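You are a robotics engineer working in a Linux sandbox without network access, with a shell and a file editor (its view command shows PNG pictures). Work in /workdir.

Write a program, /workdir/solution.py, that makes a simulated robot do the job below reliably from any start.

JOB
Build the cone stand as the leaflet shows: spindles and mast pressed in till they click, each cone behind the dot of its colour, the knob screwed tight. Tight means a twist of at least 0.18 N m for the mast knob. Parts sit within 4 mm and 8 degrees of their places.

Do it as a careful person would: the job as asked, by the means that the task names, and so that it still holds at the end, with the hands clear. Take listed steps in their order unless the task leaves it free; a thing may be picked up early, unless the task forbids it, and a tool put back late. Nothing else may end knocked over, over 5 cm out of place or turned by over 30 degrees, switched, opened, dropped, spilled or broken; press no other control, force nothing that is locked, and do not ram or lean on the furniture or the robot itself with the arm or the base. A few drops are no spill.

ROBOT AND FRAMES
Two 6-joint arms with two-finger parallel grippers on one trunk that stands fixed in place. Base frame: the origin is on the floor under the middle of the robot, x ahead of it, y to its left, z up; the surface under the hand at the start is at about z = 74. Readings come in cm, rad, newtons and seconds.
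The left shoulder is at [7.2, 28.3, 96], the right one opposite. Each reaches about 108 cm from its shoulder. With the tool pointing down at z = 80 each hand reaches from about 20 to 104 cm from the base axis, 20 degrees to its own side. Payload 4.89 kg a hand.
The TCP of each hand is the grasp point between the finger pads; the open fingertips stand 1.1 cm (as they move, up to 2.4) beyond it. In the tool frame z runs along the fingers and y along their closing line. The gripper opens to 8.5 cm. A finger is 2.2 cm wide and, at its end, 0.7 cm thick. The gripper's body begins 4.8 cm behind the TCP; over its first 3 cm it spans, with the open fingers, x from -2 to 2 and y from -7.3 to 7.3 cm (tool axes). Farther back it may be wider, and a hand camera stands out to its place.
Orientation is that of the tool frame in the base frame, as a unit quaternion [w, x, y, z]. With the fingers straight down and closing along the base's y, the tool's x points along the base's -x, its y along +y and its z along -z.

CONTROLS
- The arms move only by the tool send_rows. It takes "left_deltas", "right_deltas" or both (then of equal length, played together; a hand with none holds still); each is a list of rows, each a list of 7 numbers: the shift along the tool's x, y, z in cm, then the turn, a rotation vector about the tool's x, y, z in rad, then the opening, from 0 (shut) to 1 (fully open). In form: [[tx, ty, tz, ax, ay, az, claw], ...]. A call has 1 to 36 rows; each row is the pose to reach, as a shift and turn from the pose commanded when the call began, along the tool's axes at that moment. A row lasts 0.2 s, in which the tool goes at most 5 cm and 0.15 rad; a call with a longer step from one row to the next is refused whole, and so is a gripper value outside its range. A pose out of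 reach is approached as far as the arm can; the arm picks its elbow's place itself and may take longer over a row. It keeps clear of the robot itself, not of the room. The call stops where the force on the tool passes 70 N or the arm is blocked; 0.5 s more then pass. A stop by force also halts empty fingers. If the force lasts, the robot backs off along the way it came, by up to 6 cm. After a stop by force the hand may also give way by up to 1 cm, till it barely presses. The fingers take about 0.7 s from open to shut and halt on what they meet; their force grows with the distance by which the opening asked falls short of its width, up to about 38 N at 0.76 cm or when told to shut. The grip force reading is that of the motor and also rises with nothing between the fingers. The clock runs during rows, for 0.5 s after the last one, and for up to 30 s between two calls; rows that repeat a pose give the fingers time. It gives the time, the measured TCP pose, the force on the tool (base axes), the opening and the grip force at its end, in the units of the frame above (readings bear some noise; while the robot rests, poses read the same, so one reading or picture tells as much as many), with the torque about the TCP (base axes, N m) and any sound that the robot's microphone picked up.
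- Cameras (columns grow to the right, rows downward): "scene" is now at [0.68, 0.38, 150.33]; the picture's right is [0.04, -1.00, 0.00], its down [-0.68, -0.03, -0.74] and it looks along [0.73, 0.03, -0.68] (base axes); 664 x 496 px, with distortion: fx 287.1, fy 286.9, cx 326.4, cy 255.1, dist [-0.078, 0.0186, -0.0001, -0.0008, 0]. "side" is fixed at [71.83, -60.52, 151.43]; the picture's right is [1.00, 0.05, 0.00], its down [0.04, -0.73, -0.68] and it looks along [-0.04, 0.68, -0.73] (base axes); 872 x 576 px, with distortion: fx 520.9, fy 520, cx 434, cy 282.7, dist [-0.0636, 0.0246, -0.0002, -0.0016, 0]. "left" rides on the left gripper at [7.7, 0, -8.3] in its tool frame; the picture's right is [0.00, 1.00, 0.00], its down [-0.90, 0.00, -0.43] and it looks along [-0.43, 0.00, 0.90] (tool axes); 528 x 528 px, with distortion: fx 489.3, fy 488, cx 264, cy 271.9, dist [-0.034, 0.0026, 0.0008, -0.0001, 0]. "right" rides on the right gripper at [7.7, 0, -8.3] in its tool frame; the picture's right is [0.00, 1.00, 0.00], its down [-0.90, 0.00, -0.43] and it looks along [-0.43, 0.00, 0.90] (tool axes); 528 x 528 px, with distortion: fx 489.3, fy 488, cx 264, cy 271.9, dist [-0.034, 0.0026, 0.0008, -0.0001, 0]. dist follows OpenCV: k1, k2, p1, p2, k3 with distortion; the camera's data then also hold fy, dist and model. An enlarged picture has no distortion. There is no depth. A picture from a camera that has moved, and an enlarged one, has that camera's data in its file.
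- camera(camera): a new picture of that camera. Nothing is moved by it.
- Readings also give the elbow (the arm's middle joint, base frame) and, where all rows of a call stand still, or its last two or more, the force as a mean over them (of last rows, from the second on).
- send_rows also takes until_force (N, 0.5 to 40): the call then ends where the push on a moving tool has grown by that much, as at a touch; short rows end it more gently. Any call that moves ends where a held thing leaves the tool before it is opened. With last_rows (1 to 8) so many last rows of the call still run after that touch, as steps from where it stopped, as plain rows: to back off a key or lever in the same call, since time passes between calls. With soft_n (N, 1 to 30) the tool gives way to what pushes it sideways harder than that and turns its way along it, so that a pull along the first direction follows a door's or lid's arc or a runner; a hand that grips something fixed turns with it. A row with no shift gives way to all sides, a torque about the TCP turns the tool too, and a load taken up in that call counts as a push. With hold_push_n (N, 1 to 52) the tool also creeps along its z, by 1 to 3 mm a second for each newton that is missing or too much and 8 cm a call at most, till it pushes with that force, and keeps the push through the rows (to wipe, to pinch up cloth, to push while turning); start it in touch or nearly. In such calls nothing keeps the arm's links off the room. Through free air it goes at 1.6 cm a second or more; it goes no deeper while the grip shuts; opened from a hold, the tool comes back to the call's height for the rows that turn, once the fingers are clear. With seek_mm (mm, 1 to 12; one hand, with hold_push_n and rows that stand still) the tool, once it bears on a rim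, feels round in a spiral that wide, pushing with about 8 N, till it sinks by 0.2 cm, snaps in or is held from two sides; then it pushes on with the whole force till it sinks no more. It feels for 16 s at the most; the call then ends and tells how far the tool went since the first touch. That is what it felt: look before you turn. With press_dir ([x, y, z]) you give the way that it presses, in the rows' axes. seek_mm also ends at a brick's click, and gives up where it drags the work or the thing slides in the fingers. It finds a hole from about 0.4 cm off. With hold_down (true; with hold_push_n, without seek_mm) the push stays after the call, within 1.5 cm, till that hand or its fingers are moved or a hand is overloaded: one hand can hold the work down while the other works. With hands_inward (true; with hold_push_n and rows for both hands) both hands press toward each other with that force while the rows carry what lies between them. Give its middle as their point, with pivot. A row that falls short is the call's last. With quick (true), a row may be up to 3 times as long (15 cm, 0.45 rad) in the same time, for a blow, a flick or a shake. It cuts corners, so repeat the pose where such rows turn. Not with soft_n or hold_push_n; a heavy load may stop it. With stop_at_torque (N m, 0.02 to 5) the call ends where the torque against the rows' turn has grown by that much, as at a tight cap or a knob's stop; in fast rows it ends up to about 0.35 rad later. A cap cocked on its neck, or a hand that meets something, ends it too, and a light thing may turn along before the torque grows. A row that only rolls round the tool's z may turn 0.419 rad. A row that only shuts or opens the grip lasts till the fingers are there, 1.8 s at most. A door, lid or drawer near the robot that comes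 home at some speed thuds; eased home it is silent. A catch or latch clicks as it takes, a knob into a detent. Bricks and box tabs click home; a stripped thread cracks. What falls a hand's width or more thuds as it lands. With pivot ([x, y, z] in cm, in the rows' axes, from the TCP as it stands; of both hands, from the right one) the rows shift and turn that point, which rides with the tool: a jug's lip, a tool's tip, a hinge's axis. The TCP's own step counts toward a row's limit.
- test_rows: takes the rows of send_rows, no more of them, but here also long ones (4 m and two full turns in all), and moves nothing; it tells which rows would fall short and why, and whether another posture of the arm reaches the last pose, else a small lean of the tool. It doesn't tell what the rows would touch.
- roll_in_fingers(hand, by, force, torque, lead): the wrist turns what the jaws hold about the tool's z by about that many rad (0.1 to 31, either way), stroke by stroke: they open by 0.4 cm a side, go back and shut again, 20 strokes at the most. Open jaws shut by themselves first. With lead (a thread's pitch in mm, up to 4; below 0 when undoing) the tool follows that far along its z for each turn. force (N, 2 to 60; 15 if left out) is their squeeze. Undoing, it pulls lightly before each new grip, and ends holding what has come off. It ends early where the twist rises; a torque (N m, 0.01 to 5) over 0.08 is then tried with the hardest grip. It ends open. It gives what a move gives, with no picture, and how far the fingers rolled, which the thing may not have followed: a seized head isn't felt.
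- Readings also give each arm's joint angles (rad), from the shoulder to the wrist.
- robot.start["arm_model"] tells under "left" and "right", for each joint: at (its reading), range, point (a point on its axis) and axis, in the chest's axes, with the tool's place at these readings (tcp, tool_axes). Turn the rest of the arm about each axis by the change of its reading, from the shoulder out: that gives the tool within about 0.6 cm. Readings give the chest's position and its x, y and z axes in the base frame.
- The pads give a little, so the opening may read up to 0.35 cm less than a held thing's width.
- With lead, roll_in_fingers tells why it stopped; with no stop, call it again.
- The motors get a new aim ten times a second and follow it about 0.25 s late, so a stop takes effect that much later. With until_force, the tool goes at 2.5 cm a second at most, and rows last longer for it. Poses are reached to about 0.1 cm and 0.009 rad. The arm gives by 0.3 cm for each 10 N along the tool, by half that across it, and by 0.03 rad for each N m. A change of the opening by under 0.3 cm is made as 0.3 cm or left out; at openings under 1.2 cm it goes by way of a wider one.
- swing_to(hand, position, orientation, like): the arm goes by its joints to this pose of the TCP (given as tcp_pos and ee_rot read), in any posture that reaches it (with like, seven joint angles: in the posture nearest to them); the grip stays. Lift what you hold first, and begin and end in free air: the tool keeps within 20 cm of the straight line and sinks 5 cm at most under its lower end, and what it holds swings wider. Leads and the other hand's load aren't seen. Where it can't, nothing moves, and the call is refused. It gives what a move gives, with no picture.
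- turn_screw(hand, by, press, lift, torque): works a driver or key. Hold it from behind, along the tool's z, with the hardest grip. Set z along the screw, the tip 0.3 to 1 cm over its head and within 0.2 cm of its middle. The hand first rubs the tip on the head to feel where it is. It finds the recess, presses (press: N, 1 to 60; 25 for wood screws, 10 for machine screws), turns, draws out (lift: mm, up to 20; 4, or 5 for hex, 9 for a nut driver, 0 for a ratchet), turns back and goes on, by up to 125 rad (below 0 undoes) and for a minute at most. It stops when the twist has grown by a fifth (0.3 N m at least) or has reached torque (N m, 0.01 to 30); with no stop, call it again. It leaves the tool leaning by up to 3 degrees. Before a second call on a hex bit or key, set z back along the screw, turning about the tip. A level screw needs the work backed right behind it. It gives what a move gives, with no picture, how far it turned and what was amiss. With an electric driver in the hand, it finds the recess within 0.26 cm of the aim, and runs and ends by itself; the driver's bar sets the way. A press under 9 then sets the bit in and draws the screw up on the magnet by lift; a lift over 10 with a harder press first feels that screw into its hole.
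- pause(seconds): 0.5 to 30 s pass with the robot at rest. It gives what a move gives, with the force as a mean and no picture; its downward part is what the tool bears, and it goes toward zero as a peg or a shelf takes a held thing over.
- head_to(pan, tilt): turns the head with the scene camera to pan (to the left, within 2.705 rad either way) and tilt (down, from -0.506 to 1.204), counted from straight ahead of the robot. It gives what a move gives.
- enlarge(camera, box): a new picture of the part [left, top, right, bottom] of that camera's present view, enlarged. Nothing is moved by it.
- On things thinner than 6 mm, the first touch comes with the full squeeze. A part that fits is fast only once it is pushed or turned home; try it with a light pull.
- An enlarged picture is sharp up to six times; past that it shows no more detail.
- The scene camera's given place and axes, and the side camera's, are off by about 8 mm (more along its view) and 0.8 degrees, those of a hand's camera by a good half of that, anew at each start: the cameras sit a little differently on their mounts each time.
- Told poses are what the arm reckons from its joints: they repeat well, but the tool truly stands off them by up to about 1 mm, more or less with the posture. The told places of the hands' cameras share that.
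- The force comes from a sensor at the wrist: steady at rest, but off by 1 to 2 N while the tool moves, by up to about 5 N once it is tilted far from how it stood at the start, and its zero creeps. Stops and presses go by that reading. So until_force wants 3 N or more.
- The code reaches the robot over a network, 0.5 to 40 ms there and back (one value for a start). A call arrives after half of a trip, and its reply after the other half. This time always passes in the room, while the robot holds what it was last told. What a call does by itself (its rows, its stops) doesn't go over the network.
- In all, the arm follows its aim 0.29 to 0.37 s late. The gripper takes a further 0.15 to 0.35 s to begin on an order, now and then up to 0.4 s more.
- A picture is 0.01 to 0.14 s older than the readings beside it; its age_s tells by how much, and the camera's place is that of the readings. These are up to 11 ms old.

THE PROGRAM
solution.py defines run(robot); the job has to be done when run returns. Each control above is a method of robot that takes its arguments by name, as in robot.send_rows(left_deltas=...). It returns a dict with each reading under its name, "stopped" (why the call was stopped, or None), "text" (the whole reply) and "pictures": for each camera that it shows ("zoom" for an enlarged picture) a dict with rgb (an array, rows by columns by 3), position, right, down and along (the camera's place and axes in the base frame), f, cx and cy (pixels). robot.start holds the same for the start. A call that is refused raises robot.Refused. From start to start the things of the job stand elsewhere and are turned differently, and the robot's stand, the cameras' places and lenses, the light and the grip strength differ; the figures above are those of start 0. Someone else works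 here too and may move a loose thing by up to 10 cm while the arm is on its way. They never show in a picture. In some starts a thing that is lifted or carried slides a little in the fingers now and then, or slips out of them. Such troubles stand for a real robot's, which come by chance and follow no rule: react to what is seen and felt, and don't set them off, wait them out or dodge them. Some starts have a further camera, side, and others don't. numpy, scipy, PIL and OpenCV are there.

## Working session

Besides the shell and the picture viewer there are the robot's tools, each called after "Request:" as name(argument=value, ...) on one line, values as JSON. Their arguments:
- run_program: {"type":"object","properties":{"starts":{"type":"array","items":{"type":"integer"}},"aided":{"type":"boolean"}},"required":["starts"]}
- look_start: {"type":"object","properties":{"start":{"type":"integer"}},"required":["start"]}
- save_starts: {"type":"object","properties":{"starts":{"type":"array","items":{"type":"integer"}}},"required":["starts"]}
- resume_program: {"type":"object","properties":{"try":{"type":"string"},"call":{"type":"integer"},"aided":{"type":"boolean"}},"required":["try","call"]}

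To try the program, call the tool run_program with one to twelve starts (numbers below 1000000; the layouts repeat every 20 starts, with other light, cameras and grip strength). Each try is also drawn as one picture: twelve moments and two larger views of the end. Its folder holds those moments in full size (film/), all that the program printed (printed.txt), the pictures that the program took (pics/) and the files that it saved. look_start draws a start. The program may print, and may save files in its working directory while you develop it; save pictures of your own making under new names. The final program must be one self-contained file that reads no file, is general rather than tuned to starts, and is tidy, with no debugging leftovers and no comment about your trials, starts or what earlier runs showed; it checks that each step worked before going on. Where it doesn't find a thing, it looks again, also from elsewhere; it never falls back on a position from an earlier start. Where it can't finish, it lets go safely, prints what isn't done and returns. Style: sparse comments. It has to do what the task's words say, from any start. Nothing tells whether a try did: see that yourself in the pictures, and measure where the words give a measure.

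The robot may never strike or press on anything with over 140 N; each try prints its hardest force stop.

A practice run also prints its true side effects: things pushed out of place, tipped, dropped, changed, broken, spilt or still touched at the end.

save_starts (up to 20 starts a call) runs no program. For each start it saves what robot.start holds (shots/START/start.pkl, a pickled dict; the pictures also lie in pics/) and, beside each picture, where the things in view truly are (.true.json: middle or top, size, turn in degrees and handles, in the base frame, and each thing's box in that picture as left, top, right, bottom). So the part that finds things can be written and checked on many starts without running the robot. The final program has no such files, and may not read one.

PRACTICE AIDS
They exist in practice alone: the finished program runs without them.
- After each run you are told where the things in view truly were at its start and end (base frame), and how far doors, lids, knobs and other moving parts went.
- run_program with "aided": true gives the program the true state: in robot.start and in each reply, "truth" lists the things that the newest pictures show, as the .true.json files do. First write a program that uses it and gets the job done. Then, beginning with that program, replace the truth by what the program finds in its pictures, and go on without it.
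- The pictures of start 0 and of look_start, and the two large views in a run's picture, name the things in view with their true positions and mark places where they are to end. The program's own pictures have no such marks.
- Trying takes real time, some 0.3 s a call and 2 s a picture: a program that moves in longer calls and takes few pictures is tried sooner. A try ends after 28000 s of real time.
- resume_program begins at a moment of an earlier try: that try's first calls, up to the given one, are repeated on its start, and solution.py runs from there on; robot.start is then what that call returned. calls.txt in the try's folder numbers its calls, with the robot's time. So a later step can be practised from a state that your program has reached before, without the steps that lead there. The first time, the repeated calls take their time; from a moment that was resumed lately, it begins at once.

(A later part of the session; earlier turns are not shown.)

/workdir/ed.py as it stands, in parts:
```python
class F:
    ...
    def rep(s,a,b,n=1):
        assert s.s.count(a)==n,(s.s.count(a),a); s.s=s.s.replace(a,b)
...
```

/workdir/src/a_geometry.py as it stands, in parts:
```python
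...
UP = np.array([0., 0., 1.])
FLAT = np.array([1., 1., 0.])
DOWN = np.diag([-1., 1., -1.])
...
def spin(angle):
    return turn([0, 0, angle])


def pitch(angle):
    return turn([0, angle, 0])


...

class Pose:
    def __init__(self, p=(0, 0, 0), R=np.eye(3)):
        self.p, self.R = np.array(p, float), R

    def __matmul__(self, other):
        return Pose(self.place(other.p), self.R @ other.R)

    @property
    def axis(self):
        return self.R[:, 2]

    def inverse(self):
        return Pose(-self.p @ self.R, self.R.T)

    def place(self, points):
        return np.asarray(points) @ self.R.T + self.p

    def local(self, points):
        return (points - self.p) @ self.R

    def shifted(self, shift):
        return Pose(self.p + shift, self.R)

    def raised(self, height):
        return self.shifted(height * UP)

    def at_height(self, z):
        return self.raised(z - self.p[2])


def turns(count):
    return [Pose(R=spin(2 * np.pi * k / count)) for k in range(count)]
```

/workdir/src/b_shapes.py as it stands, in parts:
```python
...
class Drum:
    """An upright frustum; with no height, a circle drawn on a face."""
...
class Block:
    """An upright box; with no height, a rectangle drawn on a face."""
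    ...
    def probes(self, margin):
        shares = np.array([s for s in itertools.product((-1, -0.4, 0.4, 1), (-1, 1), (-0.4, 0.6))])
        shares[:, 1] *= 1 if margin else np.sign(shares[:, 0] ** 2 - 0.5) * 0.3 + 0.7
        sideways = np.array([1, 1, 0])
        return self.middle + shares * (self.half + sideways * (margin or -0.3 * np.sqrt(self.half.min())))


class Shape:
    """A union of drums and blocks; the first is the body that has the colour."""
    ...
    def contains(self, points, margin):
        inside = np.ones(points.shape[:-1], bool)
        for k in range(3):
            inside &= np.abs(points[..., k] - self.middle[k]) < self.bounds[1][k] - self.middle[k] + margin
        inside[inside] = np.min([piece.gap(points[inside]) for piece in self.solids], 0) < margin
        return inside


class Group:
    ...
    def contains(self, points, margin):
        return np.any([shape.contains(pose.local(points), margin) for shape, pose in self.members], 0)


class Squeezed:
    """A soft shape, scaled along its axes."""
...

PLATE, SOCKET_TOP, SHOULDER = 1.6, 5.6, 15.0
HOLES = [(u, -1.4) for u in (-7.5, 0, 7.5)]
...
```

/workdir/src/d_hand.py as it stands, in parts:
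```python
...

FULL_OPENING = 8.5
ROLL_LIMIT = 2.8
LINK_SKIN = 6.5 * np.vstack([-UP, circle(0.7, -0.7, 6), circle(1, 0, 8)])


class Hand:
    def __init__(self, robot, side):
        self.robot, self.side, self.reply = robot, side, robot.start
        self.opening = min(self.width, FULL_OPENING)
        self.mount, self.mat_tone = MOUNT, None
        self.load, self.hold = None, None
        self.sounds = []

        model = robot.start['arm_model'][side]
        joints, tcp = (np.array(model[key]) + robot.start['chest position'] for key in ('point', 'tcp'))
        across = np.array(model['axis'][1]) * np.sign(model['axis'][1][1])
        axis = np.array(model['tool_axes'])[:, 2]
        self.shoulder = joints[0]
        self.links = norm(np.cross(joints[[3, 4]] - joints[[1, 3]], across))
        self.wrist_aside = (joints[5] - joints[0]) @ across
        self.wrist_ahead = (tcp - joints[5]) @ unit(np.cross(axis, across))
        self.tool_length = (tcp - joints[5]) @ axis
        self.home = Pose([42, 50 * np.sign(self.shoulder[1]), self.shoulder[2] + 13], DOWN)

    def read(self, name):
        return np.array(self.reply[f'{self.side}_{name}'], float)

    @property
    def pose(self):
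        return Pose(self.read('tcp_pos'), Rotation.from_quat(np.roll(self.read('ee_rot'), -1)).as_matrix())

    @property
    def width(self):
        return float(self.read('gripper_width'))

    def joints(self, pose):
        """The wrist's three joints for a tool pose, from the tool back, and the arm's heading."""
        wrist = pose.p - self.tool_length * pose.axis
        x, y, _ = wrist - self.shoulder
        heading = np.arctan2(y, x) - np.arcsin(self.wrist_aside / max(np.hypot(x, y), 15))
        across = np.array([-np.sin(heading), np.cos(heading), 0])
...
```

View /workdir/v/a.png

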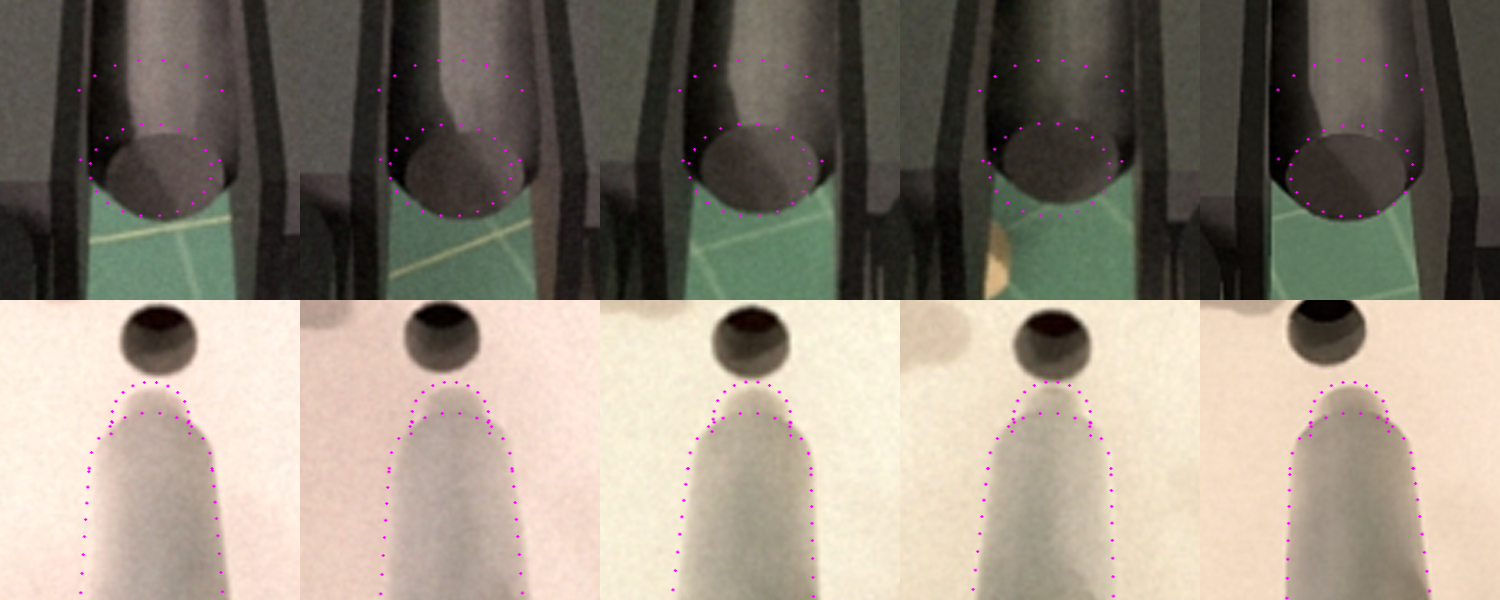

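```bash
cd /workdir && cp -r src src_old && cat ed.py && python3 - <<'EOF'
from ed import F
with F('src/a_geometry.py') as f:
    f.rep('''class Pose:
''','''def first(items):
    return items[0]


class Pose:
''')
with F('src/b_shapes.py') as f:
    f.rep('''        sideways = np.array([1, 1, 0])
        return self.middle + shares * (self.half + sideways * (margin or -0.3 * np.sqrt(self.half.min())))
''','''        shares = shares if self.half[0] >= self.half[1] else shares[:, [1, 0, 2]]
        return self.middle + shares * (self.half + FLAT * (margin or -0.3 * np.sqrt(self.half.min())))
''')
s=open('src/b_shapes.py').read()
s=s[:s.index('PLATE, SOCKET_TOP, SHOULDER')]
s+='''FULL_OPENING = 8.5
PALM = Shape(Block(-8, -5.3, 4, 14.6), Drum(-16, -8, 4.2), Block(-11.8, -7.7, 17, 4, at=(2.4, 0)), spacing=0.9)
TOP_TILTS = np.arange(-3, 4) * 0.15
ALL_TILTS = np.arange(-19, 21) * np.pi / 20


def fingertip(width):
    """How far the fingertips stand beyond the TCP."""
    return 1.1 + 0.91 * (np.sqrt(5.715 ** 2 - (width / 2 - 0.45) ** 2) - 4.27)


@functools.lru_cache(maxsize=64)
def fingers(width, opening):
    """The room that the fingers take on their way between two openings."""
    tip, sweep, pieces = fingertip(width), (opening - width) / 2, []
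    for side in -1, 1:
        for low, high, breadth, thickness in ((tip - 0.6, tip, 2.2, 0.7), (tip - 4, tip - 0.6, 2.2, 1.45),
                                              (-4.8, tip - 3.9, 3.6, 3.1)):
            pieces.append(Block(low, high, breadth, thickness + sweep, at=(0, side * (width + sweep + thickness) / 2)))
    return Shape(*pieces, spacing=0.5)


class Grip:
    """The tool's pose in a part's frame that puts a point of the part at some depth between the fingers."""

    def __init__(self, point, R, width, depth, room):
        self.point, self.width, self.depth = point, width, depth
        self.opening = min(width + room, FULL_OPENING)
        self.pose = Pose(point - R[:, 2] * (fingertip(width) - depth), R)

    def fits(self, width):
        return abs(width - self.width) < 0.35 + 0.08 * min(self.width, 4)


class Kind:
    """A kind of part. Heights count from its foot.

    bands: the heights at which it can be gripped, the usual one first, each with its width there
    depth, play: how far behind the fingertips that height lies, and how much higher it may be held
    entry: how far above its seat it meets what it goes onto or into
    sides: in how many turns about its axis it is alike
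    rests: the tilts of its axis at which it can lie when it has fallen
    held: its shape as it shows in the hand
    pusher: the opening with which the fingertips bear on its top"""

    def __init__(self, name, shape, bands, depth, play, entry, sides=24, rests=(), held=None, pusher=0., squeeze=0.,
                 clicks=False):
        self.name, self.shape, self.held, self.length = name, shape, held or shape, shape.bounds[1][2]
        self.bands, self.width, self.depth, self.play, self.entry = bands, bands[0][1], depth, play, entry
        self.sides, self.alike, self.rests = sides, turns(sides), rests
        self.pusher, self.squeeze, self.clicks = pusher, squeeze, clicks

    def resting(self, tilt):
        """Its pose on the origin at this tilt."""
        skin = self.shape.skin @ pitch(tilt).T
        return Pose(-(pitch(tilt) @ self.shape.middle) * FLAT - skin[:, 2].min() * UP, pitch(tilt))

    def stances(self, z, tilt):
        """The poses that look different in which it rests at height z with this tilt."""
        headings = turns(int(14 * self.shape.radius) + 8)
        if abs(np.sin(tilt)) < 0.01:
            headings = {1: headings, 4: turns(12)[:3]}.get(self.sides, turns(1))
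        return [heading.raised(z) @ self.resting(tilt) for heading in headings]

    def approaches(self, tilts):
        return [turned.R @ DOWN @ pitch(tilt) for turned in turns(2 if self.sides == 1 else 1) for tilt in tilts]

    def grips(self, upright):
        bands, tilts = (self.bands[:1], TOP_TILTS) if upright else (self.bands, ALL_TILTS)
        grips = [Grip(height * UP, R, width, self.depth, room)
                 for (height, width), R, room in itertools.product(bands, self.approaches(tilts), (1.7, 0.8))]
        if not upright and self.sides > 4 and self.rests and self.length < FULL_OPENING - 0.2:
            by_its_ends = pitch(np.pi / 2) @ spin(np.pi / 2)
            grips += [Grip(self.shape.middle + [0, aside, 0], R @ spin(np.pi / 2), self.length, 0.5, 1)
                      for aside in (-0.7, 0, 0.7) for R in (by_its_ends @ spin(-np.pi / 2), by_its_ends @ spin(np.pi / 2))]
        return [grip for grip in grips if not PALM.contains(grip.pose.local(self.shape.skin), 0.3).any()]

    def pushes(self):
        return [Grip(self.length * UP, R, self.pusher, 0, 0) for R in self.approaches(TOP_TILTS)]


PLATE, SOCKET_TOP, SHOULDER, CONE_TOP = 1.6, 5.6, 15.0, 10.7
HOLES = [(u, -1.4) for u in (-7.5, 0, 7.5)]
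DOTS = [(u, -5.2) for u in (-7.5, 0, 7.5)]
SOCKET = (0, 3.9)
CONE_COLOURS = 'red', 'yellow', 'blue'

BASE = Shape(Block(0, PLATE, 23, 12), Block(PLATE, SOCKET_TOP, 3, at=SOCKET),
             Block(SOCKET_TOP, SOCKET_TOP, 1.45, at=SOCKET),
             *(Drum(PLATE, PLATE, 0.43, at=hole) for hole in HOLES),
             *(Drum(PLATE, PLATE, 0.55, at=dot) for dot in DOTS), colour='white')
BASE_MARKS = np.array([(*mark, PLATE) for mark in HOLES + DOTS] + [(*SOCKET, SOCKET_TOP)])

ROD = Drum(1.2, 7.75, 0.6, rims=(0,)), Drum(7.75, 8.2, 0.6, 0.42, rims=(1,))
SPINDLE = Kind('spindle', Shape(*ROD, Drum(0, 1.2, 0.4, rims=()), colour='white'),
               bands=[(6.7, 1.2), (4.6, 1.2), (2, 1.2)], depth=1, play=0.2, entry=1.2, rests=[np.pi / 2], clicks=True,
               held=Shape(*ROD, Drum(0.25, 1.2, 0.4, rims=(0,)), Drum(0, 0.25, 0.28, 0.4, rims=(0,))))
FELT = Shape(Drum(0, 0.6, 2.8, 2.77), Drum(0.6, 0.6, 0.66), colour='black')
PAD = Kind('felt pad', FELT, bands=[(0.3, 5.4)], depth=0.45, play=0.35, entry=7, pusher=2.2, squeeze=5.25,
           held=Squeezed(FELT, [0.99, 0.955, 1]))
HOLDER = Kind('cone holder', Shape(Drum(0, 2.8, 1.55, 1.28, rims=(0,)), Drum(2.8, 3.1, 1.28, 1.15, rims=(1,)),
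                                   Drum(3.1, 3.1, 0.655), Drum(0, 0, 0.655), colour='grey'),
              bands=[(1.5, 2.95)], depth=0.8, play=0.6, entry=6.4, rests=[1.667, np.pi], pusher=1.6)
CONES = {colour: Kind(f'{colour} cone',
                      Shape(Drum(0.35, 7.55, 2.6, 2.2, rims=(0,)), Drum(7.55, 7.85, 2.2, 2.05, rims=(1,)),
                            Drum(0, 0.35, 2.68, rims=(0,)), Drum(7.85, 8.5, 1.25, rims=(1,)), Drum(8.5, 8.5, 0.82),
                            colour=colour),
                      bands=[(6.6, 4.75), (4.3, 4.95), (2, 5.15)], depth=1, play=0.6, entry=6.4, rests=[1.635, np.pi])
         for colour in CONE_COLOURS}
TENON = Block(SHOULDER, 17.05, 0.98), Drum(17.05, 17.9, 0.28, rims=()), Drum(17.9, 18.1, 0.28, 0.21, rims=(1,))
MAST = Kind('mast', Shape(Block(0, SHOULDER, 1.38, buried=True), *TENON, colour='metal'),
            bands=[(13.7, 1.4), (11, 1.4), (8.5, 1.4), (6, 1.4)], depth=1, play=0.2, entry=4, sides=4,
            rests=[np.pi / 2], held=Shape(Block(0, SHOULDER, 1.38), *TENON), clicks=True)
GUIDE = Kind('thread guide', Shape(Block(0, 1.1, 1.6, 18, at=(5.25, 0)), Block(0, 1.1, 3.3, 1.58, at=(2.8, 0)),
                                   Block(0, 2.2, 2.36), Block(2.2, 2.2, 1.06), Block(0, 0, 1.06), colour='teal'),
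             bands=[(1.3, 2.4)], depth=0.9, play=0.6, entry=3.1, sides=1, rests=[np.pi / 2, 2.92], pusher=1.3)
KNOB = Kind('knob', Shape(Drum(0.45, 1.6, 1.39, 1.37), Drum(0, 0.45, 0.83, rims=(0,)), Drum(1.6, 1.6, 0.335),
                          Drum(0, 0, 0.335), colour='black'),
            bands=[(1.05, 2.7)], depth=0.5, play=0.4, entry=0.9, rests=[np.pi / 2, np.pi])
KIT = {**dict.fromkeys(CONES.values(), 1), MAST: 1, PAD: 3, SPINDLE: 3, HOLDER: 3, GUIDE: 1, KNOB: 1}
STANDS = {PAD: Shape(Drum(-0.8, 0, 1.6)), MAST: Shape(Block(0, 2.7, 3))}


class Part:
    def __init__(self, kind):
        self.kind, self.shape = kind, kind.shape
        self.pose, self.seat = None, None
        self.last_seen, self.hunts, self.tried_grips = None, 0, []

    def lose(self, near):
        self.pose, self.last_seen, self.hunts = None, near, 0

    @property
    def middle(self):
        return self.pose.place(self.shape.middle)

    @property
    def upright(self):
        return self.pose.axis[2] > 0.9

    @property
    def span(self):
        heights = self.pose.place(self.shape.skin)[:, 2]
        return heights.min(), heights.max()
'''
s=s.replace('''            by_its_ends = pitch(np.pi / 2) @ spin(np.pi / 2)
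            grips += [Grip(self.shape.middle + [0, aside, 0], R @ spin(np.pi / 2), self.length, 0.5, 1)
                      for aside in (-0.7, 0, 0.7) for R in (by_its_ends @ spin(-np.pi / 2), by_its_ends @ spin(np.pi / 2))]
''','''            grips += [Grip(self.shape.middle + [0, aside, 0], pitch(np.pi / 2) @ spin(twist), self.length, 0.5, 1)
                      for aside in (-0.7, 0, 0.7) for twist in (np.pi / 2, -np.pi / 2)]
''')
s=s.replace('''    def grips(self, upright):
''','''    def grips(self, upright):
        """Grips from above, or for a fallen part from any side and, if it is round and short, by its two ends."""
''')
open('src/b_shapes.py','w').write(s)
EOF
grep -c heard runs/017_start11/log.txt; grep -n 'left the tool' runs/*/log.txt | cut -c1-260; grep -n 'hold_push' runs/015_start7/log.txt | cut -c1-200 | head -8
```

```text
class F:
    def __init__(s,name):
        import glob; s.p=glob.glob('/workdir/src/%s*'%name)[0] if len(name)==1 else '/workdir/'+name; s.s=open(s.p).read()
    def __enter__(s): return s
    def __exit__(s,t,*a):
        if t is None: open(s.p,'w').write(s.s)
    def rep(s,a,b,n=1):
        assert s.s.count(a)==n,(s.s.count(a),a); s.s=s.s.replace(a,b)
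    def span(s,a,b,new):
        assert s.s.count(a)==1,(s.s.count(a),a); i=s.s.index(a); j=s.s.index(b,i+1) if b else len(s.s); s.s=s.s[:i]+new+s.s[j:]
3
runs/014_start16/log.txt:238:164 307.3   mv l 8 [0.01 0.   2.26 0.   0.   0.   0.62] until_force=4 -> [47.94 42.95 76.05] F [-0.5  0.1  2.4] Tz 0.0 w 5.28 stopped in row 8 (left hand): the held thing left the tool; the commanded pose is now the measured one
runs/014_start16/log.txt:257:177 329.1   mv l 1 [0.   0.   0.   0.   0.   0.   0.62] -> [54.9  20.89 78.28] F [-0.1 -0.6  0. ] Tz 0.01 w 6.15 stopped in row 1 (left hand): the held thing left the tool; the commanded pose is now the measured one
runs/014_start7/log.txt:182:126 234.5   mv l 9 [-0.09 -0.    1.16  0.    0.    0.    0.62] until_force=5 -> [66.72  4.46 84.53] F [-0.8 -0.7  0.3] Tz -0.03 w 5.29 stopped in row 9 (left hand): the held thing left the tool; the commanded pose is now the measure
runs/014_start7/log.txt:228:157 279.9   mv l 9 [-0.02 -0.    1.2   0.    0.    0.    0.62] until_force=5 -> [68.27 -2.93 84.5 ] F [-0.4 -0.8 -0.4] Tz 0.01 w 5.21 stopped in row 9 (left hand): the held thing left the tool; the commanded pose is now the measured
runs/017_start11/log.txt:159:113 217.4   mv l 8 [ 0.04 -0.01  6.52  0.    0.    0.    0.62] until_force=5 -> [74.11  9.14 77.82] F [ 0.2 -0.5  2.3] Tz 0.03 w 5.17 stopped in row 5 (left hand): the held thing left the tool; the commanded pose is now the measure
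runs/017_start11/log.txt:357:243 457.2   mv r 14 [20.33 10.85 -0.01  0.    0.   -1.6   0.  ] -> [79.13 -6.21 93.18] F [-0.2 -0.9 -0.8] Tz 0.01 w 1.45 stopped in row 8 (right hand): the held thing left the tool; the commanded pose is now the measured one
75: 54 109.5   mv r 8 [0. 0. 0. 0. 0. 0. 0.] hold_push_n=15 -> [73.74 -1.83 90.81] F [-1.8 -1.5 15. ] Tz 0.01 w 1.4
76: 55 111.7   mv r 8 [0. 0. 0. 0. 0. 0. 0.] hold_push_n=21 -> [73.73 -1.91 90.72] F [-1.3 -5.  19.1] Tz 0.04 w 1.4 heard: snap
132: 87 167.0   mv r 3 [0. 0. 0. 0. 0. 0. 0.] hold_push_n=4 -> [73.66 -1.94 96.32] F [-2.  -1.1  0.3] Tz 0.0 w 2.59
133: 88 174.8   mv r 36 [-0.04 -0.09  0.    0.    0.    5.04  0.  ] hold_push_n=4 -> [73.62 -1.93 96.19] F [-3.3 -2.5  3.3] Tz 0.0 w 2.59
139: 94 187.7   mv r 14 [0.  0.  0.  0.  0.  5.6 0. ] hold_push_n=4 -> [73.56 -1.93 96.29] F [-0.1 -0.8  3.3] Tz 0.02 w 2.65
145:100 199.9   mv r 14 [0.   0.   0.   0.   0.   5.61 0.  ] hold_push_n=4 -> [73.6  -1.91 96.17] F [-0.9 -2.7  2.6] Tz 0.04 w 2.67
150:105 210.6   mv r 14 [0.  0.  0.  0.  0.  5.6 0. ] hold_push_n=4 -> [73.58 -1.91 96.25] F [ 2.9 -1.6  3.1] Tz 0.05 w 2.59
157:112 224.3   mv r 14 [0.   0.   0.   0.   0.   5.61 0.  ] hold_push_n=4 -> [73.56 -1.91 96.03] F [-1.1 -4.6  2.2] Tz 0.03 w 2.59
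```

```bash
cd /workdir && sed -n '172,190p;220,236p' runs/014_start7/log.txt | cut -c1-210; sed -n '146,166p' runs/017_start11/log.txt | cut -c1-210;  sed -n '348,360p' runs/017_start11/log.txt | cut -c1-210
```

```text
119 225.0   mv l 5 [-0.   -0.02 -9.03 -0.    0.    0.    0.62] -> [66.67 16.52 87.53] F [ 0.3 -0.3 -0.6] Tz -0.03 w 5.32
120 227.1   mv l 7 [ -0.24 -12.13   0.01  -0.     0.     0.58   0.62] -> [66.9   4.46 87.42] F [ 0.2 -0.2 -0.4] Tz 0.0 w 5.29
121 228.3   mv l 3 [-0.01 -0.08  0.85 -0.   -0.    0.    0.62] -> [66.89  4.37 86.56] F [-0.1 -0.6 -0.3] Tz -0.01 w 5.32
122 228.3   cam left 30
122 228.3 check_hold hold [-0.43 -0.    2.42] ax[ 0.08 -0.   -1.  ] yaw180 tight0.29 slid0.51 (0.2s)
122 228.3 carry ok (0.3s)
122 228.3 track_base [69.78 -2.72 73.99] ax[-0.  0.  1.] yaw-78 m[0.62] w[0.59] (0.1s)
123 229.8   mv l 3 [ 0.23 -0.01  0.93  0.    0.08 -0.    0.62] -> [66.68  4.56 85.69] F [-0.1 -0.9 -0.2] Tz 0.0 w 5.29
124 231.1   mv l 3 [-0.05 -0.06  0.06  0.    0.    0.    0.62] -> [66.69  4.44 85.59] F [-0.5 -1.  -0.4] Tz -0.02 w 5.32
125 232.3   mv l 3 [ 0.03  0.03 -0.03  0.    0.    0.    0.62] -> [66.69  4.44 85.59] F [-0.2 -0.6 -0.5] Tz -0.02 w 5.29
126 234.5   mv l 9 [-0.09 -0.    1.16  0.    0.    0.    0.62] until_force=5 -> [66.72  4.46 84.53] F [-0.8 -0.7  0.3] Tz -0.03 w 5.29 stopped in row 9 (left hand): the held thing left the tool; the commanded p
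127 235.8   mv l 9 [-0.51 -0.    6.58  0.    0.    0.    0.62] until_force=5 -> [66.73  4.46 83.78] F [-0.8 -0.1 -0.6] Tz -0.02 w 5.29 stopped in row 2 (left hand): the force on the tool changed by as much as w
127 235.8 insert ok (0.0s)
128 237.2   mv l 1 [0.   0.   0.   0.   0.   0.   0.84] -> [66.73  4.46 83.78] F [-0.4 -0.8 -0.6] Tz -0.02 w 7.07
129 238.7   mv l 4 [ 0.29 -0.   -3.65 -0.   -0.   -0.    0.84] -> [66.7   4.47 87.47] F [-0.2 -0.2 -0.7] Tz -0.02 w 7.07
130 238.7   cam left 31
130 238.7 track_base [69.79 -2.74 74.03] ax[ 0. -0.  1.] yaw-78 m[0.59] w[0.49] (0.1s)
130 238.7 sits False m[0.02] w[0.02] off[-0.02 -0.05  0.08] (0.2s)
131 240.5   mv l 1 [0.   0.   0.   0.   0.   0.   0.26] -> [66.7   4.47 87.46] F [-0.4 -0.1 -0.9] Tz -0.01 w 2.16
152 273.8   mv l 3 [ 0.05  0.03  0.85 -0.   -0.   -0.    0.62] -> [68.44 -3.06 86.62] F [-0.3 -0.5 -0.1] Tz -0.02 w 5.29
153 273.8   cam left 35
153 273.8 check_hold hold [-0.21 -0.01  2.47] ax[ 0.02 -0.   -1.  ] yaw180 tight0.22 slid0.52 (0.2s)
153 273.8 carry ok (0.3s)
153 273.8 track_base [69.78 -2.72 74.06] ax[-0. -0.  1.] yaw-78 m[0.76] w[0.65] (0.1s)
154 275.3   mv l 3 [ 0.2   0.05  0.89 -0.    0.02  0.    0.62] -> [68.27 -2.93 85.71] F [-0.2 -0.5 -0.5] Tz -0.01 w 5.24
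155 276.5   mv l 3 [ 0.   -0.03 -0.02  0.    0.    0.    0.62] -> [68.27 -2.93 85.73] F [-0.5 -0.2 -0.2] Tz 0.0 w 5.24
156 277.7   mv l 3 [ 0.01 -0.03 -0.    0.    0.    0.    0.62] -> [68.27 -2.93 85.73] F [-0.2 -0.5 -0.5] Tz -0.01 w 5.29
157 279.9   mv l 9 [-0.02 -0.    1.2   0.    0.    0.    0.62] until_force=5 -> [68.27 -2.93 84.5 ] F [-0.4 -0.8 -0.4] Tz 0.01 w 5.21 stopped in row 9 (left hand): the held thing left the tool; the commanded po
158 283.8   mv l 8 [-0.12 -0.02  6.46  0.    0.    0.    0.62] until_force=5 -> [68.27 -2.97 78.13] F [-0.3 -0.3  2.1] Tz -0.01 w 5.24
158 283.8 insert ok (0.0s)
159 285.1   mv l 1 [0.   0.   0.   0.   0.   0.   0.84] -> [68.28 -2.96 78.03] F [ 0.  -0.6 -0.3] Tz -0.02 w 7.13
160 286.5   mv l 4 [ 0.07  0.02 -3.74  0.   -0.    0.    0.84] -> [68.26 -2.97 81.78] F [-0.1 -0.1 -1.3] Tz -0.03 w 7.13
161 286.5   cam left 36
161 286.5 track_base [69.79 -2.73 74.07] ax[ 0. -0.  1.] yaw-78 m[0.68] w[0.62] (0.1s)
161 286.5 sits True m[0.6] w[0.46] off[ 0.05  0.05 -0.01] (0.1s)
161 286.5 put_in ok (1.2s)
103 199.6 examine felt pad [72.52 21.78 76.49] ax[0. 0. 1.] yaw-0 m[0.55 0.57] w[0.51 0.51] tint1.00 (0.0s)
104 201.0   mv l 3 [-0.05  0.06 -0.    0.    0.    0.    0.84] -> [72.58 21.83 79.9 ] F [-0.1 -0.4  0. ] Tz 0.02 w 7.12
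105 203.1   mv l 6 [-0.    0.    1.57  0.    0.    0.    0.84] until_force=5 -> [72.54 21.81 78.31] F [-0.1 -0.2  0.6] Tz 0.02 w 7.12
106 204.5   mv l 1 [0.   0.   0.   0.   0.   0.   0.62] -> [72.53 21.81 78.35] F [ 0.  -0.2  1.3] Tz 0.02 w 5.17
106 204.5 take hold [ 0.01 -0.    1.86] ax[-0.  0. -1.] yaw180 (0.2s)
107 206.3   mv l 5 [ 0.   -0.02 -9.14 -0.   -0.    0.    0.62] -> [72.54 21.8  87.51] F [ 0.2  0.  -0.6] Tz -0.01 w 5.17
108 209.0   mv l 10 [ -1.55 -12.62   0.04  -0.     0.     1.02   0.62] -> [74.09  9.19 87.46] F [0.1 0.  0.2] Tz 0.0 w 5.17
109 210.3   mv l 3 [-0.03  0.04  1.07  0.   -0.    0.    0.62] -> [74.19  9.2  86.41] F [ 0.  -0.1  0.3] Tz 0.0 w 5.17
110 210.3   cam left 30
110 210.3 check_hold hold [-0.    0.06  1.86] ax[ 0.  0. -1.] yaw-180 tight0.36 slid0.46 (0.1s)
110 210.3 track_base [75.82  1.69 73.99] ax[ 0. -0.  1.] yaw-88 m[0.62] w[0.53] (0.1s)
111 211.8   mv l 3 [-0.05 -0.08  1.35 -0.   -0.   -0.    0.62] -> [74.09  9.11 85.01] F [ 0.3 -0.3  0.1] Tz 0.02 w 5.17
112 214.3   mv l 9 [0.01 0.   1.15 0.   0.   0.   0.62] until_force=5 -> [74.13  9.12 83.88] F [ 0.3 -0.5  0.5] Tz 0.0 w 5.17
113 217.4   mv l 8 [ 0.04 -0.01  6.52  0.    0.    0.    0.62] until_force=5 -> [74.11  9.14 77.82] F [ 0.2 -0.5  2.3] Tz 0.03 w 5.17 stopped in row 5 (left hand): the held thing left the tool; the commanded po
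114 218.9   mv l 1 [0.   0.   0.   0.   0.   0.   0.84] -> [74.11  9.13 77.82] F [ 0.3 -0.3  0.4] Tz 0.01 w 7.12
115 220.3   mv l 4 [-0.03  0.01 -4.26  0.    0.    0.    0.84] -> [74.13  9.12 81.99] F [ 0.4 -0.2 -0.5] Tz -0.01 w 7.12
116 220.3   cam left 31
116 220.3 track_base [75.84  1.71 74.  ] ax[0. 0. 1.] yaw-88 m[0.64] w[0.61] (0.1s)
116 220.3 sits True m[0.56] w[0.46] off[-0.02  0.02 -0.03] (0.1s)
116 220.3 step ==== DONE felt pad (0.9s)
116 220.3 plan ('felt pad', ('left', '[81.05 21.8  78.34] ax[-0. -0. -1.] yaw180')) (0.2s)
237 445.2   cam right 59
237 445.2 examine yellow cone [ 86.48 -18.06  74.98] ax[ 0. -0.  1.] yaw-30 m[0.62 0.66] w[0.6  0.64] tint0.72 (0.1s)
238 447.7   mv r 3 [-0.   -0.01  3.89  0.    0.    0.    0.76] until_force=7 -> [ 86.46 -18.06  86.44] F [ 0.6 -0.3  0.5] Tz 0.02 w 6.48
239 447.7   cam right 60
239 447.7 examine yellow cone [ 86.49 -18.06  74.92] ax[0. 0. 1.] yaw-30 m[0.53 0.57] w[0.48 0.52] tint0.72 (0.1s)
240 451.1   mv r 8 [-0.   -0.01  3.81  0.    0.    0.    0.76] until_force=5 -> [ 86.48 -18.07  82.62] F [ 0.1 -0.3 -0.1] Tz 0.02 w 6.48
241 453.2   mv r 1 [0. 0. 0. 0. 0. 0. 0.] -> [ 86.48 -18.07  82.65] F [ 0.1 -0.2 -0.2] Tz 0.02 w 4.67
241 453.2 take hold [-0.    0.    7.73] ax[-0.  0. -1.] yaw180 (0.3s)
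242 455.1   mv r 6 [  0.01   0.02 -10.55   0.    -0.    -0.     0.  ] -> [ 86.48 -18.05  93.16] F [ 0.  -0.7 -1. ] Tz -0.03 w 4.67
243 457.2   mv r 14 [20.33 10.85 -0.01  0.    0.   -1.6   0.  ] -> [79.13 -6.21 93.18] F [-0.2 -0.9 -0.8] Tz 0.01 w 1.45 stopped in row 8 (right hand): the held thing left the tool; the commanded pose is now th
244 458.5   mv l 1 [0.   0.   0.   0.   0.   0.   0.73] -> [ 42.05  49.94 109.23] F [ 0.8 -0.6  0.2] Tz 0.0 w 6.15
245 458.5   cam right 61
245 458.5 !! check_hold Trouble the yellow cone is no longer held
```

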